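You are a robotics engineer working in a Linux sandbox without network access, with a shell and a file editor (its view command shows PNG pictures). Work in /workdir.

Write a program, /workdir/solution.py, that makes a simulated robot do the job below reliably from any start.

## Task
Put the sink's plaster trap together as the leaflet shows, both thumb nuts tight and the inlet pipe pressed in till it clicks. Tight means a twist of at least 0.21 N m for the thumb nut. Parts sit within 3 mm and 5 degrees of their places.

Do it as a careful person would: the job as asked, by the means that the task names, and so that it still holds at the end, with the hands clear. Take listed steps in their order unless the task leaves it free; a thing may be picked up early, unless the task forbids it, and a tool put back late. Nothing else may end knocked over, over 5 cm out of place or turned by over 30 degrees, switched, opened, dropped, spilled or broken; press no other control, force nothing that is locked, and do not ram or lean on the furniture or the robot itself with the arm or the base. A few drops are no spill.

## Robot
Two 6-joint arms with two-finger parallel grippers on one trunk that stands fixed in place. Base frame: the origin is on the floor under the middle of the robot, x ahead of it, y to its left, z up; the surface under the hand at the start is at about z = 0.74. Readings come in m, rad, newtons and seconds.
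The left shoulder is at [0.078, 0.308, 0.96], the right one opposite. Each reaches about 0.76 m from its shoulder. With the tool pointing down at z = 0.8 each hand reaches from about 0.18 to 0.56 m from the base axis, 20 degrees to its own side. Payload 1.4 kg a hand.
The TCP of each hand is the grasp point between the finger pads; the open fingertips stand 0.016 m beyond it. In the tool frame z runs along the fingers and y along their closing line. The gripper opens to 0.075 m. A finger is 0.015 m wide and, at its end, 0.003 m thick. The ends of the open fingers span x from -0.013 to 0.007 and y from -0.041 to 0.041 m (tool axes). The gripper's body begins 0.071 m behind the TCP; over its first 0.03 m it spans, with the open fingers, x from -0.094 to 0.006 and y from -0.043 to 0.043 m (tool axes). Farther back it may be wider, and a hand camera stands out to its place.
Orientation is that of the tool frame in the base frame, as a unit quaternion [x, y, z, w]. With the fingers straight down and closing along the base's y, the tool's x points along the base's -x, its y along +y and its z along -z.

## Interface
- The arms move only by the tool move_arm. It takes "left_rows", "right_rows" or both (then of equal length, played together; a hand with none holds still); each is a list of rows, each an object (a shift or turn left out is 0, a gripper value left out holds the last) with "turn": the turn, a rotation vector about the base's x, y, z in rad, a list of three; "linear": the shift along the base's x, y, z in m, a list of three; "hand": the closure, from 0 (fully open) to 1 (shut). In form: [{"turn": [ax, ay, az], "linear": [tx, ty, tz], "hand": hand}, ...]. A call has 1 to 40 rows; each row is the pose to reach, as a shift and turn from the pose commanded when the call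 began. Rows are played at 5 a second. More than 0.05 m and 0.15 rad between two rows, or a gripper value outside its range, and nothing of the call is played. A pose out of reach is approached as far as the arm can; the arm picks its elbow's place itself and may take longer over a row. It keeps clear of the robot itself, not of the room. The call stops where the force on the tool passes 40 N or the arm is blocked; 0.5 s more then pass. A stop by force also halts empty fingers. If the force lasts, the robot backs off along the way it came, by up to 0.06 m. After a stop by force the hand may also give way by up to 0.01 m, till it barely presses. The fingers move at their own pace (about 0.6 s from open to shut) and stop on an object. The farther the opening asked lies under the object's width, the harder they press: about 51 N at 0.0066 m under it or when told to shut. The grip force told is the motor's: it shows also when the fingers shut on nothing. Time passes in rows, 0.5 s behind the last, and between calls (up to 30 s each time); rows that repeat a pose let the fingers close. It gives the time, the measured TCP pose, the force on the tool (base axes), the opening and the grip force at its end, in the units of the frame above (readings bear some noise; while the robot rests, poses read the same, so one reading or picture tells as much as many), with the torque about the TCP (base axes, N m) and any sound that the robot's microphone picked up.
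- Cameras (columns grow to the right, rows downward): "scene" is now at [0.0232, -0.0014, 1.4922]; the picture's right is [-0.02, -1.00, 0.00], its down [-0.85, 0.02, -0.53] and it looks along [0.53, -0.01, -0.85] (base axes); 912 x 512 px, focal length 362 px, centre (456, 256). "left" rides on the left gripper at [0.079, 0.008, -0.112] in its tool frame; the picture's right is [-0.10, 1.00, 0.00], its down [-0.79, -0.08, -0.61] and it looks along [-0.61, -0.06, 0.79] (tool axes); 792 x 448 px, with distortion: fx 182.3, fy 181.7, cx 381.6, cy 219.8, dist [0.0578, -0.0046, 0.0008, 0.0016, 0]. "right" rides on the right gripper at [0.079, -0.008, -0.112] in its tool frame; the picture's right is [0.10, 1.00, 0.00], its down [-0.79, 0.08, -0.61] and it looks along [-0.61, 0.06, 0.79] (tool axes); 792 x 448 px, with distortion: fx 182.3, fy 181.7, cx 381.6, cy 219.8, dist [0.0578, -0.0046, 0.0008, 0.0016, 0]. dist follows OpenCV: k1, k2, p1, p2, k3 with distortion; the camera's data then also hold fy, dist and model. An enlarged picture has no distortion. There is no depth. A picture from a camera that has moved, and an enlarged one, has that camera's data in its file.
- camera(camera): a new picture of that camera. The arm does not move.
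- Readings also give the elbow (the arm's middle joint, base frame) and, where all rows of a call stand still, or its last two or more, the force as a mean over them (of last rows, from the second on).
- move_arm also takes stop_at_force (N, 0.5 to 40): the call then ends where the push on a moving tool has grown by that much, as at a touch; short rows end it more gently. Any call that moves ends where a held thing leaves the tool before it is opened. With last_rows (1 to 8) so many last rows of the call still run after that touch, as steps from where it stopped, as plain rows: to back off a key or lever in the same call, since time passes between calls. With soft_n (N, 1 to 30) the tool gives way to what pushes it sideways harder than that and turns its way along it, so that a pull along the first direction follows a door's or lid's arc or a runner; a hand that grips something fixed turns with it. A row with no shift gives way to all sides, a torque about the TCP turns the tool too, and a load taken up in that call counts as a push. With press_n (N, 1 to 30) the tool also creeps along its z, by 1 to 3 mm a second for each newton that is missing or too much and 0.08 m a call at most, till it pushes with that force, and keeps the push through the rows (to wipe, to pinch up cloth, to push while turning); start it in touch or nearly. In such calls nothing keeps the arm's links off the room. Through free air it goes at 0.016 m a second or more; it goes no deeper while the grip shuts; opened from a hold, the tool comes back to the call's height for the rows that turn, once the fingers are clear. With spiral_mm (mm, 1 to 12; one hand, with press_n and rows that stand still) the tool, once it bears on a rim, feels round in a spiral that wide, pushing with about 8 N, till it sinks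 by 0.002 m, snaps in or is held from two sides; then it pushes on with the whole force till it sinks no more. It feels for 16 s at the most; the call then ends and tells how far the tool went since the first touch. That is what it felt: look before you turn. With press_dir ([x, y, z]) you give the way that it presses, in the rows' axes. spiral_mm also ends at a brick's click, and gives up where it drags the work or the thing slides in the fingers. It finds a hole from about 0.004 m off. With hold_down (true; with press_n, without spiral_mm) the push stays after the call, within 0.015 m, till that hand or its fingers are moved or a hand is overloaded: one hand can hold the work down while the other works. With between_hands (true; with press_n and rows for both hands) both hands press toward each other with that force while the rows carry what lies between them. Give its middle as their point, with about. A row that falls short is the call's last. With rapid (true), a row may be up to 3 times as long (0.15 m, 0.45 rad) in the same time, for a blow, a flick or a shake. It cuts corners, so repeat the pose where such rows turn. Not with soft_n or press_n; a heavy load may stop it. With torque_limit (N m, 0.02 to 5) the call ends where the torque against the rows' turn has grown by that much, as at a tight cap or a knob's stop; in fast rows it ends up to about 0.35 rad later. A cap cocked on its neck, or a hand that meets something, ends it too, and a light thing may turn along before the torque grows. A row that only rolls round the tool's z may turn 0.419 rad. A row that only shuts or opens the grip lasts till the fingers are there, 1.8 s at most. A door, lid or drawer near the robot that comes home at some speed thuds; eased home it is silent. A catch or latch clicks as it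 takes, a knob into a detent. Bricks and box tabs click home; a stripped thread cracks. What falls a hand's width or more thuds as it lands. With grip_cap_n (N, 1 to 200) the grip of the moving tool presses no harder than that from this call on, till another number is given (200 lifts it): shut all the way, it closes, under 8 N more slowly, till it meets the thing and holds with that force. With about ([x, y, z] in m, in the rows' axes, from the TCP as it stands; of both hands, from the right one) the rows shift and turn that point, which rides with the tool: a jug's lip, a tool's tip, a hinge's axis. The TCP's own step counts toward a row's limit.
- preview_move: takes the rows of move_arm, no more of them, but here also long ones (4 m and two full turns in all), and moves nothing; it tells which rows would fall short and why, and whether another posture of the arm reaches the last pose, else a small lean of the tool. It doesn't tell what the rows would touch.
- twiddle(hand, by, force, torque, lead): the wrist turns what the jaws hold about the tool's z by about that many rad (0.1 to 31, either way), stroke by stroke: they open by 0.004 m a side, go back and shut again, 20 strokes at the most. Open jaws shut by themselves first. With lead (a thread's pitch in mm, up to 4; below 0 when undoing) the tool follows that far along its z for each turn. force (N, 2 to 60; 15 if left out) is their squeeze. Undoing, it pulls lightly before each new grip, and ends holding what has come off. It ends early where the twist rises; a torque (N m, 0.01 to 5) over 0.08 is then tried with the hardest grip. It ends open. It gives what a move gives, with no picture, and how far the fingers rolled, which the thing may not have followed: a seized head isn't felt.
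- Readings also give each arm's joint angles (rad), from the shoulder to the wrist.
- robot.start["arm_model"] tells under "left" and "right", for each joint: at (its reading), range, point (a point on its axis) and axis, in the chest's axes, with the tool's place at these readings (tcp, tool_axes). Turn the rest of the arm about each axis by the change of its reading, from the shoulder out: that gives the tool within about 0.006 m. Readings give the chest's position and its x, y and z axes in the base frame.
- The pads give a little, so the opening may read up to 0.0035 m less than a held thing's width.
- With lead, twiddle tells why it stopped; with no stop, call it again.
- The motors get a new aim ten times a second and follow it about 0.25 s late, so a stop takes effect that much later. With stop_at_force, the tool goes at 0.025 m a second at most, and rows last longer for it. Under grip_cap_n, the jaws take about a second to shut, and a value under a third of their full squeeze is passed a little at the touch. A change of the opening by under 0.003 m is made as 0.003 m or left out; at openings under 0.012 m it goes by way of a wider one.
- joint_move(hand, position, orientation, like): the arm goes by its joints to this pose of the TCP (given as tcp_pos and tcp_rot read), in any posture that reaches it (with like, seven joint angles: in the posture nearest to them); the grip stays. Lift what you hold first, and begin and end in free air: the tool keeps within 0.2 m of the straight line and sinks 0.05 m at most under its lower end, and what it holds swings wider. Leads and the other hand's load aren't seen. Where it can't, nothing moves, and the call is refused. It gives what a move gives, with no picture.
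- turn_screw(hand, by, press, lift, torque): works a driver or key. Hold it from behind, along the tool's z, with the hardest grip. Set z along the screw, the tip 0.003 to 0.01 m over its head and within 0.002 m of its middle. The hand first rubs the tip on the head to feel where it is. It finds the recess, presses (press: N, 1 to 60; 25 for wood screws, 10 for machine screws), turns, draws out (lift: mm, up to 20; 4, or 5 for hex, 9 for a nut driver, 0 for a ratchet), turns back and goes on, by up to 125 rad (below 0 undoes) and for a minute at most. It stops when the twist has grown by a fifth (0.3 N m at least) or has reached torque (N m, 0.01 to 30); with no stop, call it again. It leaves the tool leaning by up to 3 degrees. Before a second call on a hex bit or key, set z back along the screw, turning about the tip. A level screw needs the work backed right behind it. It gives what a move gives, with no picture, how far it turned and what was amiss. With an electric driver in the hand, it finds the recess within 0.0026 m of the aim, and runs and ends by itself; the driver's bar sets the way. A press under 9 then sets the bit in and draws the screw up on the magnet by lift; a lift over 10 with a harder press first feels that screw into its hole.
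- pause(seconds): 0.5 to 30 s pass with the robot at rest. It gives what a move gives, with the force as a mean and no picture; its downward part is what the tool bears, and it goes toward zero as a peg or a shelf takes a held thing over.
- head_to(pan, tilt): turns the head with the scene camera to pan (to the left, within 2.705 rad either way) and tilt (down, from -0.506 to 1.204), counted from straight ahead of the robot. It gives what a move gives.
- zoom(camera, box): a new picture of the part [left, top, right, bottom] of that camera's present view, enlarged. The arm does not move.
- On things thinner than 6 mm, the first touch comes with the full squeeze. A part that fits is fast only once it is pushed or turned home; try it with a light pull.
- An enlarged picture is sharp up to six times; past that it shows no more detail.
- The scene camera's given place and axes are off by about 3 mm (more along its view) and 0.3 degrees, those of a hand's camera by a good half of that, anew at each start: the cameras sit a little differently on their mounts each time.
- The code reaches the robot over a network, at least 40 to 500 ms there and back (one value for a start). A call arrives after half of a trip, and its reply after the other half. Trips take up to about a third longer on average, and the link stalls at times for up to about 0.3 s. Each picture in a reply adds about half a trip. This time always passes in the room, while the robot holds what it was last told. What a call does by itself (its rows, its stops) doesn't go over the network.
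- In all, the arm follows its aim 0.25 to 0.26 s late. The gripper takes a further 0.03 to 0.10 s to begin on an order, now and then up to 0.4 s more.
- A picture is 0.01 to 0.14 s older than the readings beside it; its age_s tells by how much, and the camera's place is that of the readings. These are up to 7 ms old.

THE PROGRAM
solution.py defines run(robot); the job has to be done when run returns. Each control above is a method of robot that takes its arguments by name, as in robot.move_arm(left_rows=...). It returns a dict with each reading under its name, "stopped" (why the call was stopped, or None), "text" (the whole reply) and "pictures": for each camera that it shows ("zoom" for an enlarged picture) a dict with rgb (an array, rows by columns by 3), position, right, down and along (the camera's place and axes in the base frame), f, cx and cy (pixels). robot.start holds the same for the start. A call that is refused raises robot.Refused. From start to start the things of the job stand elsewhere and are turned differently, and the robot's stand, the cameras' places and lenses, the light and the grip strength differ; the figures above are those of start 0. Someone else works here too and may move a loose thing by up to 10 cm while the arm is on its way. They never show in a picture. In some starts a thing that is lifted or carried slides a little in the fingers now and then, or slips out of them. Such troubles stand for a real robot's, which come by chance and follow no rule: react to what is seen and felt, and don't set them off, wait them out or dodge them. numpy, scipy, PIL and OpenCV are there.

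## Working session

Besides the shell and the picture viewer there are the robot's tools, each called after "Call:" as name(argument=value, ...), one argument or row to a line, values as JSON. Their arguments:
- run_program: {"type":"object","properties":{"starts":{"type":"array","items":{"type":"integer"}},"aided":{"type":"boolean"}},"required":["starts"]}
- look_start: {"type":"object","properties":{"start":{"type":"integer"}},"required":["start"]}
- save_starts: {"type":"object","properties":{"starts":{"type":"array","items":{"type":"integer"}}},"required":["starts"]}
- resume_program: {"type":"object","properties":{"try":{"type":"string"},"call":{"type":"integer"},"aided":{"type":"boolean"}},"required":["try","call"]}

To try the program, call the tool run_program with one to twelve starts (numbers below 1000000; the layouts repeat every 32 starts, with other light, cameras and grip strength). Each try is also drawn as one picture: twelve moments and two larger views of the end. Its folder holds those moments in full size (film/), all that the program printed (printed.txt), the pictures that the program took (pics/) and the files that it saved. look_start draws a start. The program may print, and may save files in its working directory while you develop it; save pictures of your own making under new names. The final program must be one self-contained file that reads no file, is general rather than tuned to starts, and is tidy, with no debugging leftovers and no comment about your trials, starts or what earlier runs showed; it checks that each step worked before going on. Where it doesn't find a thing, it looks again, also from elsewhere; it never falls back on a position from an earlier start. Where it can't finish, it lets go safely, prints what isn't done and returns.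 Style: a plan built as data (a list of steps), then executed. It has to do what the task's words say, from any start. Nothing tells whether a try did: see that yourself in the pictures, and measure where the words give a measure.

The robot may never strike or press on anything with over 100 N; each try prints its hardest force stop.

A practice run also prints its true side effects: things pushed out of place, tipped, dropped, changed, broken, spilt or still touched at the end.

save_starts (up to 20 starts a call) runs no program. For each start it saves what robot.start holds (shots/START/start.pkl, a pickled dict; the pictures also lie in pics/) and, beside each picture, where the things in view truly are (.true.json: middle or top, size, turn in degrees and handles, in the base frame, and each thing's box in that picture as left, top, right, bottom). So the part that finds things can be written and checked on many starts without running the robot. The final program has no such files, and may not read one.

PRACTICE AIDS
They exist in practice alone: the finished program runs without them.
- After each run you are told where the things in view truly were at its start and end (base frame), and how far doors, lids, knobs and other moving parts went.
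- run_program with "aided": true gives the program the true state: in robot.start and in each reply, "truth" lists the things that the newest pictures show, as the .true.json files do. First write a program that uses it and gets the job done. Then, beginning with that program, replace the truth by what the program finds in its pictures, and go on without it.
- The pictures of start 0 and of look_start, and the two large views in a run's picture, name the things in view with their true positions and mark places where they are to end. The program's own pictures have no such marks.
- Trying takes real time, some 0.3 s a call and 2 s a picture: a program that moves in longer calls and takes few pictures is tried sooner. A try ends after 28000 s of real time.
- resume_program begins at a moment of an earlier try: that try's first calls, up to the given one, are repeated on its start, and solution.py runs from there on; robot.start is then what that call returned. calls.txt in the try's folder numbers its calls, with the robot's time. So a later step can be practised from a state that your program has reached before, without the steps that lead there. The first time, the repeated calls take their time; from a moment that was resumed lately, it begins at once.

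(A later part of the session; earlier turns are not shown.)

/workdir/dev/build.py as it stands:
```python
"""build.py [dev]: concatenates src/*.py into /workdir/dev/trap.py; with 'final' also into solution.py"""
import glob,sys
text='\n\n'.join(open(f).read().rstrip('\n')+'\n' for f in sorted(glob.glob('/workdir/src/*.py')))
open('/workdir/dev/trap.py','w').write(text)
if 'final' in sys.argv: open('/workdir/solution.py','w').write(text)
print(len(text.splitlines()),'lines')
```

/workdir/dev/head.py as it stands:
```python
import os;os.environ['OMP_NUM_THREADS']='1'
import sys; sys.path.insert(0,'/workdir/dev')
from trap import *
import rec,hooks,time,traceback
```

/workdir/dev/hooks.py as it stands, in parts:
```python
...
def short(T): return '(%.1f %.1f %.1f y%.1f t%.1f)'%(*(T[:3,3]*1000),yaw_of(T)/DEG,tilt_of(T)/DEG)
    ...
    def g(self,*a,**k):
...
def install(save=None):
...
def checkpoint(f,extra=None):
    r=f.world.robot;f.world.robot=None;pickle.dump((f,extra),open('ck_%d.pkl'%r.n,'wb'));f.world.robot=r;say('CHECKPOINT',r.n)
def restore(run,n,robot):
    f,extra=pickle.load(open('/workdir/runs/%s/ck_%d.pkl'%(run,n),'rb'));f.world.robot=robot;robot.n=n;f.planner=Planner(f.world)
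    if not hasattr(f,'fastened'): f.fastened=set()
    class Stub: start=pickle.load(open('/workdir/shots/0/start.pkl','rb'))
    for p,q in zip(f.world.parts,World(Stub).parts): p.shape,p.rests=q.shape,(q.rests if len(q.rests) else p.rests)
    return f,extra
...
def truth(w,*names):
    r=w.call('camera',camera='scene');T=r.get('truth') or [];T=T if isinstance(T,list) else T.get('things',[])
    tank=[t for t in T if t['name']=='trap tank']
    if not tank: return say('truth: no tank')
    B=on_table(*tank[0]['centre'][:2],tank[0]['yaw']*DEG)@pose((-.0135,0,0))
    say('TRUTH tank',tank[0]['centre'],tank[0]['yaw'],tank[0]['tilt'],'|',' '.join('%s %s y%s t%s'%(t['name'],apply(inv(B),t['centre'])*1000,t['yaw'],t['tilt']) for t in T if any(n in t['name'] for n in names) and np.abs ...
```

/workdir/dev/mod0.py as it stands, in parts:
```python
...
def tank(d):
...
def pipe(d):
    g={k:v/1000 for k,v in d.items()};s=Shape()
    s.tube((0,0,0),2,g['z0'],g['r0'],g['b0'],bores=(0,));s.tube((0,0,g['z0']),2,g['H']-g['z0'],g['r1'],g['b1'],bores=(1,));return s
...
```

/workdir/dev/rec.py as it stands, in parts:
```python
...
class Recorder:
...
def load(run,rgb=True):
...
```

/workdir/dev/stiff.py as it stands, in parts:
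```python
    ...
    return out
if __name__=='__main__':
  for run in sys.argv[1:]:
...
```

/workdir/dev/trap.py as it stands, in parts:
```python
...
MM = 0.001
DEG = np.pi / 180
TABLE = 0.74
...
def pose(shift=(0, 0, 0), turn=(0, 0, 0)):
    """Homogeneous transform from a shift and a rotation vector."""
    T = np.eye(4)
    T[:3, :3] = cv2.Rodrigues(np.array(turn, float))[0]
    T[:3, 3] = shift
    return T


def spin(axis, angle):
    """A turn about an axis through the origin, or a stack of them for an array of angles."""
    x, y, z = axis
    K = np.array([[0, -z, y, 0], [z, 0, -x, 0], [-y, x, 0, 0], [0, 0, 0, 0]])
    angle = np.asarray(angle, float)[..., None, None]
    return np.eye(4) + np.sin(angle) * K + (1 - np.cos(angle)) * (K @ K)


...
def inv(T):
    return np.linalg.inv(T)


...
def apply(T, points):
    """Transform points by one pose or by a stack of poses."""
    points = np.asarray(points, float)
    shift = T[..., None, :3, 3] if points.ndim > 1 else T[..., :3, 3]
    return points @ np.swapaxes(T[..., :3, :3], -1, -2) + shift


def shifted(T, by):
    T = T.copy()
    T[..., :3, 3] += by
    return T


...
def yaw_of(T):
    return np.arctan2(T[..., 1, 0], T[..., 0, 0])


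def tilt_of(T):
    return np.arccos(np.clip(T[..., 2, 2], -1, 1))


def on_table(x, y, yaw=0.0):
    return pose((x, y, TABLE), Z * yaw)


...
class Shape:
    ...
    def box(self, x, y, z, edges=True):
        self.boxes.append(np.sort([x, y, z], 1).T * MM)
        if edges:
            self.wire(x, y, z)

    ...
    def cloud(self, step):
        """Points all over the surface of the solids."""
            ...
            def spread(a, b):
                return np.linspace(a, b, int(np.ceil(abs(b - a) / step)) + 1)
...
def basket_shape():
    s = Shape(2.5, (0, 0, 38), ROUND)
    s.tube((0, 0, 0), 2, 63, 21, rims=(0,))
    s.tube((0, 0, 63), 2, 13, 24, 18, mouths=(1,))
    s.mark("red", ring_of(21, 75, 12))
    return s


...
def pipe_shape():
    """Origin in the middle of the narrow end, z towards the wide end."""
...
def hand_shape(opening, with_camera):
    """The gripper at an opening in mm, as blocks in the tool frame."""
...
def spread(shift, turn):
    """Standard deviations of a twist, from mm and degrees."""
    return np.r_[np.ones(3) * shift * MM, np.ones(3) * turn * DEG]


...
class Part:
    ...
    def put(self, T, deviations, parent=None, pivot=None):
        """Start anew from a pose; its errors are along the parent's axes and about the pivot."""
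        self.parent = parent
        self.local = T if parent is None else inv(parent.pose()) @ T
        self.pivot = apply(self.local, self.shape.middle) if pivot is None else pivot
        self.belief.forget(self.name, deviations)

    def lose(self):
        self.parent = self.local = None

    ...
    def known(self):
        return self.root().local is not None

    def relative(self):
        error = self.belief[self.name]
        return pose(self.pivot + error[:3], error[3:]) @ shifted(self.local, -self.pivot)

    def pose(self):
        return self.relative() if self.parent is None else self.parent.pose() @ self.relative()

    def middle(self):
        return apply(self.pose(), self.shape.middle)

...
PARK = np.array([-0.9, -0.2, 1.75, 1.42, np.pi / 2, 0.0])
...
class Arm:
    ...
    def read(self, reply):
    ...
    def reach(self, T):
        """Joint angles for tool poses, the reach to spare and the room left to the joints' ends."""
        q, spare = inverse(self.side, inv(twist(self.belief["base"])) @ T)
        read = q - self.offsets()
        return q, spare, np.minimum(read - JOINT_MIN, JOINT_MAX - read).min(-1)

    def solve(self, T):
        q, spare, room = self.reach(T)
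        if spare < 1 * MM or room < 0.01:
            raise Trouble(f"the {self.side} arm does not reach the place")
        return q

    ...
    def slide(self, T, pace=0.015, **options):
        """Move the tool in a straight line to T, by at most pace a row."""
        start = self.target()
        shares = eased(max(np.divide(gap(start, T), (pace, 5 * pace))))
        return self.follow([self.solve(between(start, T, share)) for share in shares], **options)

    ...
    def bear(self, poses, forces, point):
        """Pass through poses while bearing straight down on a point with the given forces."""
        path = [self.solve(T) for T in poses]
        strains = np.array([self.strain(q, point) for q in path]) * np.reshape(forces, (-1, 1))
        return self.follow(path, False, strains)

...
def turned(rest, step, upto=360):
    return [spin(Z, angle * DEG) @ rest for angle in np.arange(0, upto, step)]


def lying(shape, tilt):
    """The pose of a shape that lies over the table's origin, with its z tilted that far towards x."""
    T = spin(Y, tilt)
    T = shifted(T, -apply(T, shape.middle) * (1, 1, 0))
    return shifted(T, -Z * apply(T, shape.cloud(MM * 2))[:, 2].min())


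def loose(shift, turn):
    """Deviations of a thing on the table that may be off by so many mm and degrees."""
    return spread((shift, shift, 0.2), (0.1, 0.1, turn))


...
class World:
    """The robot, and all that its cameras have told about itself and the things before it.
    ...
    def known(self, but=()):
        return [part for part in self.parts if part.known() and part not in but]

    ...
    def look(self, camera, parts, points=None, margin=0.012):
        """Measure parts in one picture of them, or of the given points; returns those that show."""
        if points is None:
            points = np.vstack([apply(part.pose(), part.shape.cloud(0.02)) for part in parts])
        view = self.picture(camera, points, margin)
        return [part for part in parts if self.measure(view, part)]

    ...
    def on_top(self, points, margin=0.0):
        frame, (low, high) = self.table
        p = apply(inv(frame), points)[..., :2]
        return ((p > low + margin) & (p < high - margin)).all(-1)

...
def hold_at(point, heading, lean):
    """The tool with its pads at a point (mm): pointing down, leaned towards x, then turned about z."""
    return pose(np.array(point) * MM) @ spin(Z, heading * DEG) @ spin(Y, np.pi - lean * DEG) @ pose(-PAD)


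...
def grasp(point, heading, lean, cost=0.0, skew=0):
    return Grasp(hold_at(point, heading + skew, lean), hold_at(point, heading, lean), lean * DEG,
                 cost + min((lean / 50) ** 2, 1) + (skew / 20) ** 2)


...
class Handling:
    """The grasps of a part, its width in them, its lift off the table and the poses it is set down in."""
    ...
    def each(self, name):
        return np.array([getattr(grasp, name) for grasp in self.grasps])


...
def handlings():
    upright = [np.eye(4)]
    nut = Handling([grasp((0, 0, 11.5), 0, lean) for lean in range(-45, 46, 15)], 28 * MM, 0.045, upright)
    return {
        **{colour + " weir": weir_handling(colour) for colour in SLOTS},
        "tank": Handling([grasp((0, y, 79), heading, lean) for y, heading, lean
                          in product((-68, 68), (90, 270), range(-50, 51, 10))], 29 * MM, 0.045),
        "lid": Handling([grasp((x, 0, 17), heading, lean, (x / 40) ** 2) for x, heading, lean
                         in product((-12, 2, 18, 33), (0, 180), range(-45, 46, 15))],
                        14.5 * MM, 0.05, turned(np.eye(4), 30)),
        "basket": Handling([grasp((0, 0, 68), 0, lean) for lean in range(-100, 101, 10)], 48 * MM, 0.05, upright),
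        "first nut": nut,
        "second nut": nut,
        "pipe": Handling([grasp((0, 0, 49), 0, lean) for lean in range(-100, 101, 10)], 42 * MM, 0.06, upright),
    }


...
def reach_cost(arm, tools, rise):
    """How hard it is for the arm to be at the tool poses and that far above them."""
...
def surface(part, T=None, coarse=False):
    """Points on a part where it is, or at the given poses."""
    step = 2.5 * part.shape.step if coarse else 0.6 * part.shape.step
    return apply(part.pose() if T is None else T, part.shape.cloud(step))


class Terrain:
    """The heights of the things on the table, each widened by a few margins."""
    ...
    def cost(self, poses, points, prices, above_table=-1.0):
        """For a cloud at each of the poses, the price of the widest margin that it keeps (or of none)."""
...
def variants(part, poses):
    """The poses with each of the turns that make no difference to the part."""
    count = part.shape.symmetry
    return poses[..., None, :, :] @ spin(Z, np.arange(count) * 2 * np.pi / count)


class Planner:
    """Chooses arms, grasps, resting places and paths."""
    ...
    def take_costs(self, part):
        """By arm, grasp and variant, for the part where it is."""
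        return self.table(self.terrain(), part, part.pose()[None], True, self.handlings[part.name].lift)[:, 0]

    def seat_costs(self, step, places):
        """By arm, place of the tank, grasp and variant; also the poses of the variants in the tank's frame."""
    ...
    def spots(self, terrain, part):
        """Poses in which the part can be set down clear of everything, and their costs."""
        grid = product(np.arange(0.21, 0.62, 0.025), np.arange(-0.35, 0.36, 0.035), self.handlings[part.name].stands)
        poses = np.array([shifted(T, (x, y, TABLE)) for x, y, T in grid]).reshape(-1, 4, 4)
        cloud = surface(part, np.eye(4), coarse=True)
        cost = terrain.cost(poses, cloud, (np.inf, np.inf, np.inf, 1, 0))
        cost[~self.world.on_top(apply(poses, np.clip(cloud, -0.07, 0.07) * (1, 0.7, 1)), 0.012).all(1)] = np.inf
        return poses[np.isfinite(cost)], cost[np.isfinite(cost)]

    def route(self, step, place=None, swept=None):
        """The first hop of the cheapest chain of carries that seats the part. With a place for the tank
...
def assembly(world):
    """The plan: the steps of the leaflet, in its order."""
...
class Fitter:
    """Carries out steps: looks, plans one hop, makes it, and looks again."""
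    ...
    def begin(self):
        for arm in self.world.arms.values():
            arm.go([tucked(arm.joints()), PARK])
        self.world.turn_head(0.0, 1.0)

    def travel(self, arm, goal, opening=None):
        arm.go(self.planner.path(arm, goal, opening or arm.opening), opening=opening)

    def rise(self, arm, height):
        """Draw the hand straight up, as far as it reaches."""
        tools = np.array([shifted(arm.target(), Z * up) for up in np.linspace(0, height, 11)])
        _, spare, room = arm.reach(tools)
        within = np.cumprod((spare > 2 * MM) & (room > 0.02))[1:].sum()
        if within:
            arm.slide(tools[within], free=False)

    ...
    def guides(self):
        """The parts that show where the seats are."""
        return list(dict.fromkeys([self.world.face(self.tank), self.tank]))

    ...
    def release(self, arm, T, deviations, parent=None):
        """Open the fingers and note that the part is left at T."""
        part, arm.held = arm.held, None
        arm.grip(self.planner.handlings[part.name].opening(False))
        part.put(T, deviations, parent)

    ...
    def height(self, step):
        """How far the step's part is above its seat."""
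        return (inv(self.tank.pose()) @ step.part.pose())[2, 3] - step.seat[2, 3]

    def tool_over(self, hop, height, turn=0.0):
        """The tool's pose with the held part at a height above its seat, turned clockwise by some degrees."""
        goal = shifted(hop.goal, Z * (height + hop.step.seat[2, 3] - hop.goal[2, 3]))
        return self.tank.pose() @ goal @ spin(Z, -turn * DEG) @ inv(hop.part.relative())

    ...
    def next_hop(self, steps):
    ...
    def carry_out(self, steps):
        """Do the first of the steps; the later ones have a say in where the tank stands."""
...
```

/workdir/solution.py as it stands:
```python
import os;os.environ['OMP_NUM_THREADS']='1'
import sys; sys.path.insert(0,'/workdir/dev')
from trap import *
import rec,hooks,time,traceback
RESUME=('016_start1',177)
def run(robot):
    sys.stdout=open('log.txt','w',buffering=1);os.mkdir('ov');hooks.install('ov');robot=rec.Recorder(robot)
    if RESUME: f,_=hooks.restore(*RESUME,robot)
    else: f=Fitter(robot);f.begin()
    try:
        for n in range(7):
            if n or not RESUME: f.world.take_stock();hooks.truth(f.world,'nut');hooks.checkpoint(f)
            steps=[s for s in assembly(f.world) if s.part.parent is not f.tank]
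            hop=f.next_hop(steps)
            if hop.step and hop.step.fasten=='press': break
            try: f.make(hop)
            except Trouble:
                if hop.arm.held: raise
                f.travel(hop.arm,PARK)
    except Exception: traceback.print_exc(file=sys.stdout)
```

```bash
cd /workdir; cat >> dev/hooks.py <<'EOF'
def harness(robot,resume=None,skip=(),checks=True):
    """Runs the real job with logging; resume=(run,n) goes on from a checkpoint."""
    import rec,traceback
    out=sys.stdout;sys.stdout=open('log.txt','w',buffering=1);os.mkdir('ov');install('ov');robot=rec.Recorder(robot)
    stock=World.take_stock;box={}
    def take_stock(w):
        if checks and w.table is not None and not box.pop('fresh',0): checkpoint(box['f'],box['steps'])
        stock(w)
    World.take_stock=take_stock
    try:
        if resume:
            f,steps=restore(*resume,robot);box['fresh']=1;new=assembly(f.world)
            if isinstance(steps,list):
                f.fastened={s for s in new if s.name in [x.name for x in f.fastened]};steps=[s for s in new if s.name in [x.name for x in steps]]
            else: steps=[s for s in new if s.part.parent is not f.tank]
        else: f=Fitter(robot);steps=assembly(f.world);f.begin()
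        steps[:]=[s for s in steps if s.part.name not in skip];box.update(f=f,steps=steps)
        while steps: f.carry_out(steps);print('DONE',steps.pop(0).name,'#%d'%robot.n,'t %.0f'%robot.last.get('t',0))
    except Exception: traceback.print_exc(limit=-3,file=sys.stdout)
EOF
cat dev/head.py - > solution.py <<'EOF'
def press(self,hop):
    arm,w=hop.arm,self.world;hooks.checkpoint(self,hop)
    def tell(r,what):
        print('>>',what,'h %.1f'%(self.height(hop.step)*1000),'F',np.array(r[arm.side+'_wrist_force']),'w %.1f'%(arm.opening*1000),'tilt %.1f'%(tilt_of(hop.part.pose())/DEG),r.get('heard') or '',r['stopped'] or '');hooks.truth(w,'pipe')
    for F in (2,2,2,2,5,8,12,16,20,24,28,32):
        h=self.height(hop.step)
        tell(arm.bear([self.tool_over(hop,h-x) for x in (.001,.002,.003,.004,.004)] if F==2 else [self.tool_over(hop,h)]*5,F,hop.part.middle()),F)
    arm.bear([arm.pose()]*3,[20,10,0],hop.part.middle())
    self.release(arm,hop.part.pose(),spread((1,1,3),2),self.tank);self.rise(arm,.04);w.look(arm.side,self.guides()+[hop.part]);print('pipe',hooks.short(hop.part.relative()));hooks.truth(w,'pipe')
    raise SystemExit
Fitter.press=press
def run(robot):
    try: hooks.harness(robot,('016_start1',177),skip=('first nut','second nut'))
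    except SystemExit: pass
EOF
```

```text
(no output)
```

Call:
resume_program(
  try="016_start1",
  call=177,
  aided=true,
)

```text
start 1: the program ran to its end; ended at 371 s after 6 calls; force stops 0; side effects: none; picture: runs/026_start1/film.png
truly, at the start (base frame, m): trap tank middle [0.559, -0.057, 0.792], turned -89.0 degrees; tall blue weir middle [0.5, 0.15, 0.784], turned -90.0 degrees; middle yellow weir middle [0.5, 0.11, 0.779], turned -90.0 degrees; low green weir middle [0.5, 0.19, 0.774], turned -90.0 degrees; strainer basket middle [0.543, -0.284, 0.778], turned 108.0 degrees; trap lid middle [0.381, -0.044, 0.753], turned -92.0 degrees; thumb nut middle [0.509, -0.204, 0.748], turned 101.0 degrees; thumb nut middle [0.312, -0.212, 0.748], turned 162.0 degrees; inlet pipe middle [0.631, -0.254, 0.759], turned 103.0 degrees; brown mailer right front ear middle [0.338, 0.499, 0.741], turned to -0.0 degrees (shut 90.0, open 0.0); yellow pot middle [0.4, 0.352, 0.754], turned -78.0 degrees; brown mailer right inner wall middle [0.411, 0.434, 0.741], turned to 0.0 degrees (shut 90.0, open 0.0); brown mailer right wall top middle [0.411, 0.462, 0.741], turned to 0.0 degrees (shut 90.0, open 0.0); brown mailer right outer wall middle [0.411, 0.491, 0.741], turned to -0.0 degrees (shut 90.0, open 0.0); plaster tablet middle [0.485, 0.348, 0.75], turned -4.0 degrees; brown mailer front wall middle [0.337, 0.62, 0.741], turned to 0.0 degrees (shut 90.0, open 0.0)
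truly, at the end (base frame, m): trap tank middle [0.362, -0.073, 0.792], turned -104.0 degrees; tall blue weir middle [0.372, -0.033, 0.782], turned -104.0 degrees; middle yellow weir middle [0.363, -0.073, 0.777], turned -104.0 degrees; low green weir middle [0.353, -0.113, 0.772], turned -104.0 degrees; strainer basket middle [0.38, 0.0, 0.782], turned 170.0 degrees; trap lid middle [0.365, -0.061, 0.837], turned -104.0 degrees; thumb nut middle [0.509, -0.204, 0.748], turned 101.0 degrees; thumb nut middle [0.312, -0.212, 0.748], turned 162.0 degrees; inlet pipe middle [0.631, -0.254, 0.759], turned 103.0 degrees; brown mailer right front ear middle [0.338, 0.499, 0.741], turned to -0.0 degrees (shut 90.0, open 0.0); brown mailer front wall middle [0.337, 0.62, 0.741], turned to 0.0 degrees (shut 90.0, open 0.0); yellow pot middle [0.4, 0.352, 0.754], turned -78.0 degrees; brown mailer right wall top middle [0.411, 0.462, 0.741], turned to 0.0 degrees (shut 90.0, open 0.0); brown mailer right inner wall middle [0.411, 0.434, 0.741], turned to 0.0 degrees (shut 90.0, open 0.0); brown mailer right outer wall middle [0.411, 0.491, 0.741], turned to -0.0 degrees (shut 90.0, open 0.0); brown mailer middle [0.411, 0.62, 0.741], turned -90.0 degrees
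truly, parts that move: brown mailer right front ear turns from 90 (shut) to 0 (open) degrees: -0 at the start, -0 to -0 on the way, -0 at the end; brown mailer right inner wall turns from 90 (shut) to 0 (open) degrees: 0 at the start, 0 to 0 on the way, 0 at the end; brown mailer right wall top turns from 90 (shut) to 0 (open) degrees: 0 at the start, 0 to 0 on the way, 0 at the end; brown mailer right outer wall turns from 90 (shut) to 0 (open) degrees: -0 at the start, -0 to -0 on the way, -0 at the end; brown mailer front wall turns from 90 (shut) to 0 (open) degrees: 0 at the start, 0 to 0 on the way, 0 at the end
```

```bash
cd /workdir; python3 dev/lg.py 026 | cut -c1-170 | head -70
```

```text
== 026_start1
press the inlet pipe in: there is no way to bring the pipe to its place
ck 178  press the inlet pipe in: there is no way to bring the pipe to its place
ck 179  press the inlet pipe in: there is no way to bring the pipe to its place
ck 180  press the inlet pipe in: there is no way to bring the pipe to its place
ck 181  press the inlet pipe in: there is no way to bring the pipe to its place
ck 182  press the inlet pipe in: there is no way to bring the pipe to its place
Traceback (most recent call last):
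File "/workdir/dev/hooks.py", line 117, in harness
while steps: f.carry_out(steps);print('DONE',steps.pop(0).name,'#%d'%robot.n,'t %.0f'%robot.last.get('t',0))
~~~~~~~~~~~^^^^^^^
File "/workdir/dev/trap.py", line 1875, in carry_out
raise Trouble("too many tries")
trap.Trouble: too many tries
```

```bash
cd /workdir/dev; python3 - <<'EOF'
import os;os.environ['OMP_NUM_THREADS']='1'
from trap import *
import hooks,rec,time,json,glob
class R: n=0
f,steps=hooks.restore('026_start1',178,R());w=f.world;P=f.planner;s=assembly(w)[-1]
print(hooks.short(w.pipe.pose()),w.pipe.pose()[:3,2])
t=P.take_costs(w.pipe);print(t.min(2))
h=P.handlings['pipe'];tools=variants(w.pipe,w.pipe.pose()[None])[:,None]@h.each('take')[:,None]
print(reach_cost(P.arms[1],tools,.06)[0].min(1))
print(P.seat_costs(s,w.tank.pose()[None])[0][:,0].min(2))
for k in range(16):
    T=json.load(open('/workdir/shots/%d/pics/000_scene.true.json'%k));T=T if isinstance(T,list) else T['things']
    print(k,[(t['name'][:6],*(np.array(t['centre'][:2])*1000).round().astype(int).tolist(),int(t['yaw'])) for t in T if t['name'] in('inlet pipe','trap tank','trap lid','strainer basket','thumb nut')])
EOF
```

```text
(617.9 -225.5 755.8 y-76.9 t82.9) [ 0.2 -1.   0.1]
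[[inf inf inf inf inf inf inf inf inf inf inf inf inf inf inf inf inf inf inf inf inf]
 [2.9 2.9 2.  2.8 inf inf inf inf inf inf inf inf inf inf inf inf inf inf inf 3.9 3.2]]
[0.2 0.2 0.2 0.2 0.4 0.3 1.7 inf inf inf inf inf inf inf 0.9 0.2 0.2 0.2 0.2 0.2 0.2]
[[inf inf inf inf inf inf inf inf 1.6 1.8 2.3 1.6 1.6 inf inf inf inf inf inf inf inf]
 [inf inf inf inf inf inf inf inf 1.6 1.7 2.  1.6 1.6 inf inf inf inf inf inf inf inf]]
0 [('trap t', 561, -47, -87), ('strain', 476, -218, -163), ('trap l', 382, -42, -91), ('thumb ', 394, -247, -44), ('thumb ', 404, -185, -117), ('inlet ', 588, -231, 141)]
1 [('trap t', 559, -57, -89), ('strain', 543, -284, 108), ('trap l', 381, -44, -92), ('thumb ', 509, -204, 101), ('thumb ', 312, -212, 162), ('inlet ', 631, -254, 103)]
2 [('trap t', 481, -65, -180), ('strain', 275, -226, -51), ('trap l', 521, 138, 179), ('thumb ', 362, 168, -124), ('thumb ', 279, 62, 142), ('inlet ', 281, -25, 40)]
3 [('trap t', 626, -49, -87), ('strain', 458, -274, 108), ('trap l', 437, -61, -85), ('thumb ', 389, -266, -100), ('thumb ', 537, -273, 83), ('inlet ', 634, -262, -37)]
4 [('trap t', 578, -50, -93), ('strain', 495, -245, 68), ('trap l', 387, -53, -93), ('thumb ', 308, -245, -61), ('thumb ', 385, -215, -137), ('inlet ', 658, -279, -152)]
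5 [('trap t', 539, -48, -89), ('strain', 515, -216, -150), ('trap l', 306, -51, -111), ('thumb ', 571, -292, -43), ('thumb ', 321, -223, -131), ('inlet ', 408, -239, 89)]
6 [('trap t', 494, -82, 180), ('strain', 315, -90, 122), ('trap l', 517, 121, 173), ('thumb ', 371, 137, 17), ('thumb ', 239, 135, -99), ('inlet ', 293, 78, 94)]
7 [('trap t', 627, 2, -90), ('strain', 489, -133, 160), ('trap l', 429, -1, -180), ('thumb ', 588, -195, -24), ('thumb ', 694, -196, 144), ('inlet ', 379, -187, 180)]
8 [('trap t', 619, 18, -96), ('strain', 482, -105, -57), ('trap l', 428, 54, -86), ('thumb ', 533, -171, 4), ('thumb ', 690, -155, -94), ('inlet ', 601, -154, 131)]
9 [('trap t', 530, -57, -86), ('strain', 482, -238, -173), ('trap l', 329, -79, -85), ('thumb ', 244, -243, 122), ('thumb ', 619, -224, 93), ('inlet ', 343, -231, -163)]
10 [('trap t', 574, -50, -91), ('strain', 586, -232, 60), ('trap l', 367, -18, -90), ('thumb ', 303, -191, 66), ('thumb ', 432, -152, 80), ('inlet ', 359, -214, 91)]
11 [('trap t', 463, -69, -175), ('strain', 343, 77, 94), ('trap l', 727, 158, -179), ('thumb ', 306, 166, 8), ('thumb ', 307, -13, -90), ('inlet ', 444, 86, -105)]
12 [('trap t', 523, -58, -91), ('strain', 570, -272, -106), ('trap l', 338, -45, -90), ('thumb ', 327, -205, 15), ('thumb ', 366, -303, -118), ('inlet ', 444, -267, 109)]
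13 [('trap t', 576, -117, -89), ('strain', 446, -265, 23), ('trap l', 372, -72, 104), ('thumb ', 376, -278, 55), ('thumb ', 534, -328, 59), ('inlet ', 653, -274, 15)]
14 [('trap t', 523, -61, -100), ('strain', 450, -256, 76), ('trap l', 338, -45, -90), ('thumb ', 335, -251, -14), ('thumb ', 394, -194, 97), ('inlet ', 582, -253, -114)]
15 [('trap t', 574, -1, -89), ('strain', 625, -162, 21), ('trap l', 374, 4, -113), ('thumb ', 573, -228, 58), ('thumb ', 506, -207, -143), ('inlet ', 385, -186, 44)]
```

```bash
cd /workdir; python3 - <<'EOF'
p='/workdir/src/g_plan.py';s=open(p).read()
s=s.replace("for lean in range(-45, 46, 15)], 28 * MM, 0.045, upright)","for lean in (-30, -15, 0, 15, 25, 32, 38, 43)],\n                   28 * MM, 0.045, upright)")
s=s.replace('''        "pipe": Handling([grasp((0, 0, 49), 0, lean) for lean in range(-100, 101, 10)], 42 * MM, 0.06, upright),''','''        "pipe": Handling([grasp((0, 0, 52), 0, lean) for lean in range(-100, 101, 10)], 42 * MM, 0.06,
                         upright * 4 + turned(lying(pipe_shape(), 83 * DEG), 30)),''')
s=s.replace('''        "basket": Handling([grasp((0, 0, 68), 0, lean) for lean in range(-100, 101, 10)], 48 * MM, 0.05, upright),''','''        "basket": Handling([grasp((0, 0, 68), 0, lean) for lean in range(-100, 101, 10)], 48 * MM, 0.07,
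                           upright * 4 + turned(lying(basket_shape(), 87 * DEG), 30)),''')
s=s.replace('''        return poses[np.isfinite(cost)], cost[np.isfinite(cost)]

    def route''','''        free = np.random.default_rng(0).permutation(np.flatnonzero(np.isfinite(cost)))[:500]
        return poses[free], cost[free]

    def route''')
open(p,'w').write(s)
EOF
python3 dev/build.py; cd dev; cat > tplan.py <<'EOF'
"""tplan.py world...: plans whole jobs offline; name:seed scatters the small parts anew."""
import os;os.environ['OMP_NUM_THREADS']='1'
import sys,time,pickle
from trap import *
import hooks
def brief(h,P):
    t=h.part.pose()@h.take;g=(h.goal if h.step is None else P.tank.pose()@h.goal);gt=g@inv(h.held);tl=lambda T:tilt_of(T@spin(Y,np.pi))/DEG
    sk=abs((yaw_of(inv(h.part.pose())@t@h.held)/DEG+90)%180-90) if 'weir' in h.part.name else 0
    return '%s:%s(%.0f%s s%.0f)>%s(%.0f s%.0f)'%(h.arm.side[0].upper(),h.part.name.split()[0],tl(t),' skew%.0f'%sk if sk>1 else '',h.arm.reach(t)[1]*1000,('seat+%.0f'%((h.goal-h.step.seat)[2,3]*1000)).replace('+0','') if h.step else '%.0f,%.0f,%s'%(*g[:2,3]*1000,'y%.0f'%(yaw_of(g)/DEG) if h.part.name in('tank','lid') else 'ly' if tilt_of(g)>1 else 'up'),tl(gt),h.arm.reach(gt)[1]*1000)
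def scatter(w,rng):
    fam2=abs(abs(yaw_of(w.tank.pose()))-np.pi)<.5;parts=[w.basket,*w.nuts,w.pipe]
    for p in parts: p.lose()
    for p in parts:
        while True:
            x,y=(rng.uniform(.24,.45),rng.uniform(-.23,.17)) if fam2 else (rng.uniform(.26,.7 if p in w.nuts else .66),w.tank.pose()[1,3]-rng.uniform(.12,.25))
            T=on_table(x,y,rng.uniform(0,6.3))@(lying(p.shape,83*DEG) if p is w.pipe else np.eye(4))
            if w.on_top(T[:3,3],.025) and Terrain(*map(surface,w.known())).cost(T[None],surface(p,np.eye(4),True),(1,1,1,1,0))[0]==0: break
        p.put(T,loose(1,1))
def plan(name):
    run,*seed=name.split(':');w=pickle.load(open('/tmp/009_start%s.pkl'%run,'rb'))
    if seed: scatter(w,np.random.default_rng(int(seed[0])))
    f=Fitter.__new__(Fitter);f.world,f.tank=w,w.tank;P=f.planner=Planner(w);steps=assembly(w);out=[];worst=0
    for a in w.arms.values(): a.read_joints=PARK.copy()
    while steps and len(out)<30:
        s=steps[0];t=time.time()
        if not s.part.known(): out.append('MISSING '+s.part.name);steps.pop(0);continue
        try: h=f.next_hop(steps)
        except Trouble: out.append('NONE '+s.part.name+hooks.short(s.part.pose()));steps.pop(0);continue
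        worst=max(worst,time.time()-t);out.append(brief(h,P))
        if h.step: h.part.put(w.tank.pose()@s.seat,spread(1,1),w.tank);steps.pop(0)
        else: h.part.put(h.goal,loose(1,1))
    return '== %s (%d hops, %.0fs) '%(name,len(out),worst)+' '.join(out if '-v' in sys.argv else [o for o in out if o[:2] not in('L:','R:')])
if __name__=='__main__':
    from multiprocessing import Pool
    for l in Pool(2).imap(plan,[a for a in sys.argv[1:] if a[0]!='-']): print(l,flush=True)
EOF
ls /tmp/009*.pkl; time python3 tplan.py -v 1 2 3 5 7 8 11 13
```

```text
1891 lines
/tmp/009_start1.pkl
/tmp/009_start11.pkl
/tmp/009_start13.pkl
/tmp/009_start2.pkl
/tmp/009_start3.pkl
/tmp/009_start5.pkl
/tmp/009_start7.pkl
/tmp/009_start8.pkl
== 1 (12 hops, 2s) L:blue(40 s192)>seat+15(40 s49) L:lid(0 s46)>335,210,y-90(0 s233) R:tank(20 s68)>380,-60,y-118(20 s153) L:yellow(20 s97)>seat(20 s83) L:green(20 s122)>seat(20 s67) R:basket(10 s50)>seat(10 s69) L:lid(0 s255)>seat(0 s52) R:first(0 s41)>seat(0 s97) R:second(0 s262)>seat(0 s48) R:pipe(15 s34)>435,-231,ly(15 s147) R:pipe(43 s328)>310,-245,up(40 s300) R:pipe(20 s310)>seat(20 s99)
== 2 (11 hops, 2s) NONE blue weir(689.9 0.6 746.0 y0.2 t0.0) L:tank(30 s57)>380,-30,y-119(30 s208) L:yellow(60 skew20 s25)>seat+45(60 s284) NONE green weir(729.8 0.8 746.0 y0.7 t0.0) R:basket(30 s343)>seat(30 s132) L:lid(0 s31)>seat(0 s64) R:first(0 s83)>seat(0 s76) L:second(0 s175)>235,35,up(0 s205) R:second(0 s114)>seat(0 s33) L:pipe(33 s76)>260,175,up(50 s336) L:pipe(10 s286)>seat(10 s67)
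== 3 (10 hops, 2s) L:lid(30 s68)>410,175,y-90(30 s184) R:tank(30 s45)>455,-120,y-147(30 s85) L:blue(40 s132)>seat+15(40 s70) L:yellow(30 s79)>seat+15(30 s40) L:green(30 s103)>seat(30 s49) R:basket(20 s167)>seat(20 s74) R:lid(45 s64)>seat(45 s234) R:first(0 s181)>seat(0 s49) R:second(0 s44)>seat(0 s34) NONE pipe(659.3 -287.9 756.0 y142.6 t83.0)
== 5 (10 hops, 3s) L:blue(40 s231)>seat+15(40 s67) R:yellow(40 s52)>seat+30(40 s100) R:basket(10 s67)>285,-280,up(10 s287) R:tank(20 s76)>505,-120,y-119(20 s105) L:green(40 s252)>seat+30(40 s22) R:basket(30 s291)>seat(30 s69) R:lid(15 s208)>seat(15 s57) R:first(0 s260)>seat(0 s36) MISSING second nut MISSING pipe
== 7 (13 hops, 3s) R:basket(10 s64)>460,-245,up(10 s121) L:lid(0 s37)>410,315,y90(0 s183) L:tank(40 s62)>405,0,y-90(40 s197) L:blue(20 s68)>seat(20 s120) L:yellow(20 s60)>seat(20 s94) L:green(20 s79)>seat(20 s66) R:basket(20 s164)>seat(20 s65) L:lid(0 s180)>seat(0 s41) R:first(0 s11)>seat(0 s66) NONE second nut(696.5 -196.4 740.0 y0.0 t0.0) R:pipe(17 s174)>460,-181,ly(17 s193) R:pipe(33 s124)>385,175,up(50 s44) L:pipe(20 s222)>seat(20 s114)
== 8 (13 hops, 2s) L:blue(40 s163)>seat+15(40 s38) L:lid(0 s65)>410,350,y-90(0 s183) L:tank(30 s50)>405,90,y-96(30 s249) L:yellow(20 s69)>seat(20 s156) L:green(20 s83)>seat(20 s137) L:basket(40 s60)>seat(40 s163) L:lid(0 s183)>seat(0 s92) R:first(0 s39)>360,-105,up(0 s147) L:first(0 s34)>seat(0 s126) NONE second nut(692.0 -151.0 740.0 y-0.0 t0.0) R:pipe(23 s33)>399,-200,ly(23 s248) L:pipe(45 s125)>385,315,up(40 s248) L:pipe(0 s160)>seat(0 s134)
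== 11 (11 hops, 2s) NONE blue weir(696.9 0.7 746.0 y-0.3 t0.0) R:tank(0 s81)>355,-90,y-160(0 s171) L:yellow(60 skew30 s41)>seat+45(60 s267) NONE green weir(736.5 0.4 746.0 y-0.3 t0.0) R:basket(10 s54)>seat(10 s103) L:lid(45 s30)>seat(45 s60) L:first(0 s213)>seat(0 s50) R:second(15 s134)>260,35,up(15 s161) R:second(0 s102)>seat(0 s123) L:pipe(43 s110)>260,35,up(40 s227) R:pipe(10 s138)>seat(10 s90)
== 13 (10 hops, 2s) L:lid(0 s28)>335,210,y-90(0 s250) R:tank(10 s41)>380,-60,y-119(10 s143) L:blue(20 s88)>seat(20 s95) L:yellow(20 s70)>seat(20 s83) L:green(20 s108)>seat(20 s68) R:basket(10 s141)>seat(10 s69) L:lid(0 s255)>seat(0 s52) R:first(0 s179)>seat(0 s96) R:second(0 s43)>seat(0 s48) NONE pipe(800.9 -92.5 756.0 y-94.6 t83.0)
real	0m42.670s
user	1m17.085s
sys	0m3.410s
```

```bash
cd /workdir; cp solution.py /tmp/pipe_exp.py; cat dev/head.py - > solution.py <<'EOF'
def run(robot):
    sys.stdout=open('log.txt','w',buffering=1);os.mkdir('ov');hooks.install('ov');robot=rec.Recorder(robot)
    f,_=hooks.restore('016_start1',177,robot);w=f.world;arm=w.arms['left']
    try:
        def probe(x,y,heading,lean,roll=0):
            T=hold_at((x,y,740),heading,lean)@spin(Z,roll*DEG);low=apply(T,hand_shape(4,True).cloud(.01))[:,2].min()-TABLE
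            T=shifted(T,-Z*low);f.travel(arm,arm.solve(shifted(T,Z*.04)),.004);arm.slide(shifted(T,Z*.01))
            for d in range(0,70,5):
                r=arm.slide(shifted(T,-Z*d*MM),.004,free=False);P=arm.pose()
                print('>>' if r['left_wrist_force'][2]>5 else '..',lean,roll,'d',d,'F',np.array(r['left_wrist_force']),'down in tool',-P[2,:3].round(3)*100,'support %.1f'%((P[2,3]-TABLE)*1000),'model %.1f'%(-(hand_shape(4,True).cloud(.01)@P[2,:3]).min()*1000))
                if r['left_wrist_force'][2]>7: break
            arm.slide(shifted(T,Z*.04),free=False)
        for a in [(400,260,0,0),(440,260,0,45),(440,260,0,55),(440,260,0,70),(400,240,-10,60,90),(330,240,90,-50),(330,200,90,-65)]:
            try: probe(*a)
            except Trouble as e: print('>>',a,e)
    except Exception: traceback.print_exc(file=sys.stdout)
EOF
```

```text
(no output)
```

Call:
resume_program(
  try="016_start1",
  call=177,
)

```text
start 1: the program ran to its end; ended at 449 s after 45 calls; force stops 0; side effects: none; picture: runs/027_start1/film.png
truly, at the start (base frame, m): trap tank middle [0.559, -0.057, 0.792], turned -89.0 degrees; tall blue weir middle [0.5, 0.15, 0.784], turned -90.0 degrees; middle yellow weir middle [0.5, 0.11, 0.779], turned -90.0 degrees; low green weir middle [0.5, 0.19, 0.774], turned -90.0 degrees; strainer basket middle [0.543, -0.284, 0.778], turned 108.0 degrees; trap lid middle [0.381, -0.044, 0.753], turned -92.0 degrees; thumb nut middle [0.509, -0.204, 0.748], turned 101.0 degrees; thumb nut middle [0.312, -0.212, 0.748], turned 162.0 degrees; inlet pipe middle [0.631, -0.254, 0.759], turned 103.0 degrees; brown mailer right front ear middle [0.338, 0.499, 0.741], turned to -0.0 degrees (shut 90.0, open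 0.0); yellow pot middle [0.4, 0.352, 0.754], turned -78.0 degrees; brown mailer right inner wall middle [0.411, 0.434, 0.741], turned to 0.0 degrees (shut 90.0, open 0.0); brown mailer right wall top middle [0.411, 0.462, 0.741], turned to 0.0 degrees (shut 90.0, open 0.0); brown mailer right outer wall middle [0.411, 0.491, 0.741], turned to -0.0 degrees (shut 90.0, open 0.0); plaster tablet middle [0.485, 0.348, 0.75], turned -4.0 degrees; brown mailer front wall middle [0.337, 0.62, 0.741], turned to 0.0 degrees (shut 90.0, open 0.0)
truly, at the end (base frame, m): trap tank middle [0.362, -0.073, 0.792], turned -104.0 degrees; tall blue weir middle [0.372, -0.033, 0.782], turned -104.0 degrees; middle yellow weir middle [0.363, -0.073, 0.777], turned -104.0 degrees; low green weir middle [0.353, -0.113, 0.772], turned -104.0 degrees; strainer basket middle [0.38, 0.0, 0.782], turned 170.0 degrees; trap lid middle [0.365, -0.061, 0.837], turned -104.0 degrees; thumb nut middle [0.509, -0.204, 0.748], turned 101.0 degrees; thumb nut middle [0.312, -0.212, 0.748], turned 162.0 degrees; inlet pipe middle [0.631, -0.254, 0.759], turned 103.0 degrees; yellow pot middle [0.402, 0.351, 0.754], turned -77.0 degrees; plaster tablet middle [0.485, 0.348, 0.75], turned -4.0 degrees; brown mailer right inner wall middle [0.411, 0.434, 0.741], turned to 0.0 degrees (shut 90.0, open 0.0); brown mailer right wall top middle [0.411, 0.462, 0.741], turned to 0.0 degrees (shut 90.0, open 0.0); brown mailer right front ear middle [0.338, 0.499, 0.741], turned to -0.0 degrees (shut 90.0, open 0.0); brown mailer right outer wall middle [0.411, 0.491, 0.741], turned to -0.0 degrees (shut 90.0, open 0.0); brown mailer right back ear middle [0.484, 0.499, 0.741], turned to 0.0 degrees (shut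 90.0, open 0.0)
truly, parts that move: brown mailer right front ear turns from 90 (shut) to 0 (open) degrees: -0 at the start, -0 to -0 on the way, -0 at the end; brown mailer right inner wall turns from 90 (shut) to 0 (open) degrees: 0 at the start, 0 to 0 on the way, 0 at the end; brown mailer right wall top turns from 90 (shut) to 0 (open) degrees: 0 at the start, 0 to 0 on the way, 0 at the end; brown mailer right outer wall turns from 90 (shut) to 0 (open) degrees: -0 at the start, -0 to -0 on the way, -0 at the end; brown mailer front wall turns from 90 (shut) to 0 (open) degrees: 0 at the start, 0 to 0 on the way, 0 at the end; brown mailer right back ear turns from 90 (shut) to 0 (open) degrees: 0 at the start, 0 to 0 on the way, 0 at the end
```

```bash
cd /workdir; grep -B1 -e '^>>' -e Error runs/027*/log.txt | grep -v -e '^slide' -e '^--' | tr -s ' '; cp /tmp/pipe_exp.py solution.py
```

```text
>> 0 0 d 10 F [-1.9 0.6 6.3] down in tool [ -0.1 -0.2 100. ] support 12.8 model 17.0
>> 0 0 d 15 F [-1.9 0.7 7.9] down in tool [ -0.1 -0.2 100. ] support 12.6 model 17.0
>> 45 0 d 10 F [-8.4 1.1 13.5] down in tool [70.6 -0.4 70.8] support 12.5 model 17.0
>> 55 0 d 25 F [-1.5 -1.3 12.7] down in tool [82.1 -0.4 57.1] support 11.7 model 32.7
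>> 70 0 d 20 F [-1.9 0.5 8.9] down in tool [94.2 -0.1 33.6] support 53.1 model 70.6
TROUBLE slide the left arm does not reach the place
>> (400, 240, -10, 60, 90) the left arm does not reach the place
>> -50 0 d 5 F [-2.5 -1.4 6.8] down in tool [-76.9 0.9 63.9] support 45.2 model 44.8
>> -50 0 d 10 F [-3. -1.2 9.6] down in tool [-77.9 1.9 62.7] support 46.2 model 46.5
>> -65 0 d 10 F [-3.4 -0.7 5.8] down in tool [-90.9 -0.4 41.8] support 60.2 model 66.6
>> -65 0 d 15 F [-2.2 -0.4 8.4] down in tool [-91. -1. 41.5] support 60.2 model 67.0
```

Call:
resume_program(
  try="016_start1",
  call=177,
  aided=true,
)

```text
start 1: the program ran to its end; ended at 478 s after 74 calls; force stops 0; side effects: none; picture: runs/028_start1/film.png
truly, at the start (base frame, m): trap tank middle [0.559, -0.057, 0.792], turned -89.0 degrees; tall blue weir middle [0.5, 0.15, 0.784], turned -90.0 degrees; middle yellow weir middle [0.5, 0.11, 0.779], turned -90.0 degrees; low green weir middle [0.5, 0.19, 0.774], turned -90.0 degrees; strainer basket middle [0.543, -0.284, 0.778], turned 108.0 degrees; trap lid middle [0.381, -0.044, 0.753], turned -92.0 degrees; thumb nut middle [0.509, -0.204, 0.748], turned 101.0 degrees; thumb nut middle [0.312, -0.212, 0.748], turned 162.0 degrees; inlet pipe middle [0.631, -0.254, 0.759], turned 103.0 degrees; brown mailer right front ear middle [0.338, 0.499, 0.741], turned to -0.0 degrees (shut 90.0, open 0.0); yellow pot middle [0.4, 0.352, 0.754], turned -78.0 degrees; brown mailer right inner wall middle [0.411, 0.434, 0.741], turned to 0.0 degrees (shut 90.0, open 0.0); brown mailer right wall top middle [0.411, 0.462, 0.741], turned to 0.0 degrees (shut 90.0, open 0.0); brown mailer right outer wall middle [0.411, 0.491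, 0.741], turned to -0.0 degrees (shut 90.0, open 0.0); plaster tablet middle [0.485, 0.348, 0.75], turned -4.0 degrees; brown mailer front wall middle [0.337, 0.62, 0.741], turned to 0.0 degrees (shut 90.0, open 0.0)
truly, at the end (base frame, m): trap tank middle [0.363, -0.073, 0.792], turned -104.0 degrees; tall blue weir middle [0.372, -0.033, 0.782], turned -104.0 degrees; middle yellow weir middle [0.363, -0.073, 0.777], turned -104.0 degrees; low green weir middle [0.353, -0.113, 0.772], turned -104.0 degrees; strainer basket middle [0.38, 0.0, 0.782], turned 170.0 degrees; trap lid middle [0.365, -0.06, 0.837], turned -104.0 degrees; thumb nut middle [0.509, -0.204, 0.748], turned 101.0 degrees; thumb nut middle [0.312, -0.212, 0.748], turned 162.0 degrees; inlet pipe middle [0.38, 0.0, 0.858], turned -71.0 degrees; brown mailer right front ear middle [0.338, 0.499, 0.741], turned to -0.0 degrees (shut 90.0, open 0.0); brown mailer front wall middle [0.337, 0.62, 0.741], turned to 0.0 degrees (shut 90.0, open 0.0); yellow pot middle [0.4, 0.352, 0.754], turned -78.0 degrees; brown mailer right wall top middle [0.411, 0.462, 0.741], turned to 0.0 degrees (shut 90.0, open 0.0); brown mailer right inner wall middle [0.411, 0.434, 0.741], turned to 0.0 degrees (shut 90.0, open 0.0); brown mailer right outer wall middle [0.411, 0.491, 0.741], turned to -0.0 degrees (shut 90.0, open 0.0); plaster tablet middle [0.485, 0.348, 0.75], turned -4.0 degrees
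truly, parts that move: brown mailer right front ear turns from 90 (shut) to 0 (open) degrees: -0 at the start, -0 to -0 on the way, -0 at the end; brown mailer right inner wall turns from 90 (shut) to 0 (open) degrees: 0 at the start, 0 to 0 on the way, 0 at the end; brown mailer right wall top turns from 90 (shut) to 0 (open) degrees: 0 at the start, 0 to 0 on the way, 0 at the end; brown mailer right outer wall turns from 90 (shut) to 0 (open) degrees: -0 at the start, -0 to -0 on the way, -0 at the end; brown mailer front wall turns from 90 (shut) to 0 (open) degrees: 0 at the start, 0 to 0 on the way, 0 at the end
```

```bash
cd /workdir; python3 dev/lg.py 028 | grep -v '^bear' | cut -c1-170 | sed 's/TRUTH tank//' | head -70
```

```text
== 028_start1
HOP right pipe take(627.5 -275.9 770.2 y100.4 t22.7) spare 31 -> spot (524.4 -255.1 756.0 y125.5 t83.0) spare 70
ck 192  HOP right pipe take(494.5 -302.4 766.8 y59.7 t43.0) spare 151 -> spot (360.0 -245.0 740.0 y-105.0 t0.0) spare 251
. #197 right pipe: sup 0.35 shown 1.00 d [-0. 0.3 -0.2] r 0.2
. #203 right pipe: sup 0.35 shown 0.96 d [0.8 0.4 1.6] r 0.7
ck 207  HOP right pipe take(355.0 -243.2 799.5 y15.0 t10.0) spare 215 -> seat (373.5 0.1 804.4 y46.1 t0.2) spare 73
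go #217 r at [370.1 -3.9 925.6] err [-0.5 -0.3 -3.3] F [-4.6 -4.5 -1.1] w 40.6 in tank (-60.9 -0.2 125.5 y150.0 t0.5)
slide #219 r at [370. -3.6 909.6] err [-0.2 -0.2 -1.4] F [2.3 3.1 1.8] w 40.6 in tank (-61.3 -0.3 109.7 y150.1 t0.3)
shake #222 r at [369.5 -2.2 891.2] err [-0.4 0.9 1.3] F [-3.1 -2.6 -0.7] w 40.6 in tank (-62.7 -0.9 91.4 y150.1 t0.1)
ck 222  bear #223 r at [369.8 -3.1 889. ] err [-0.3 0.1 1.8] F [2.5 2.7 7.3] w 40.6 in tank (-61.8 -0.4 89.2 y150.0 t0.1)
>> 2 h 25.2 F [2.5 2.7 7.3] w 40.6 tilt 0.0
 [0.363, -0.073, 0.792] -104.0 0 | inlet pipe [-62.4 -1.4 119. ] y-71.0 t0
>> 2 h 24.9 F [0.5 -1.4 5.5] w 40.6 tilt 0.0
 [0.363, -0.073, 0.792] -104.0 0 | inlet pipe [-62.4 -1.4 119. ] y-71.0 t0
>> 2 h 24.9 F [-0.6 0. 5.6] w 40.6 tilt 0.0
 [0.363, -0.073, 0.792] -104.0 0 | inlet pipe [-62.4 -1.4 119. ] y-71.0 t0
>> 2 h 24.9 F [-1.4 -0.8 4.9] w 40.6 tilt 0.2
 [0.363, -0.073, 0.792] -104.0 0 | inlet pipe [-62.4 -1.4 119. ] y-71.0 t0
>> 5 h 25.2 F [-1.6 -1.9 2.1] w 40.6 tilt 0.2
 [0.363, -0.073, 0.792] -104.0 0 | inlet pipe [-62.4 -1.4 119. ] y-71.0 t0
>> 8 h 24.9 F [-1.6 -2.3 5.3] w 40.6 tilt 0.0
 [0.363, -0.073, 0.792] -104.0 0 | inlet pipe [-62.4 -1.4 119. ] y-71.0 t0
>> 12 h 24.1 F [-2.1 -1.8 10. ] w 40.6 tilt 0.1
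 [0.363, -0.073, 0.792] -104.0 0 | inlet pipe [-62.4 -1.4 119. ] y-71.0 t0
>> 16 h 23.4 F [-0.9 -1. 15.2] w 40.6 tilt 0.4
 [0.363, -0.073, 0.792] -104.0 0 | inlet pipe [-62.4 -1.4 119. ] y-71.0 t0
>> 20 h 21.7 F [-1. -1.3 20. ] w 40.6 tilt 0.3 snap
 [0.362, -0.073, 0.792] -104.0 0 | inlet pipe [-62.7 -0.4 118. ] y-71.0 t0
>> 24 h 19.9 F [-1.4 -1.3 24.8] w 40.6 tilt 0.5
 [0.362, -0.073, 0.792] -104.0 0 | inlet pipe [-62.7 -0.4 118. ] y-71.0 t0
>> 28 h 15.1 F [-1.2 -2.3 26.9] w 40.6 tilt 1.4
 [0.363, -0.073, 0.792] -104.0 0 | inlet pipe [-62.4 -1.4 118. ] y-71.0 t0
>> 32 h 13.9 F [-0.8 -1.2 32.7] w 40.6 tilt 1.3
 [0.363, -0.073, 0.792] -104.0 0 | inlet pipe [-62.4 -1.4 118. ] y-71.0 t0
pipe (-60.8 -0.4 89.0 y150.0 t0.6)
 [0.363, -0.073, 0.792] -104.0 0 | inlet pipe [-61.4 -1.2 118. ] y-71.0 t0
```

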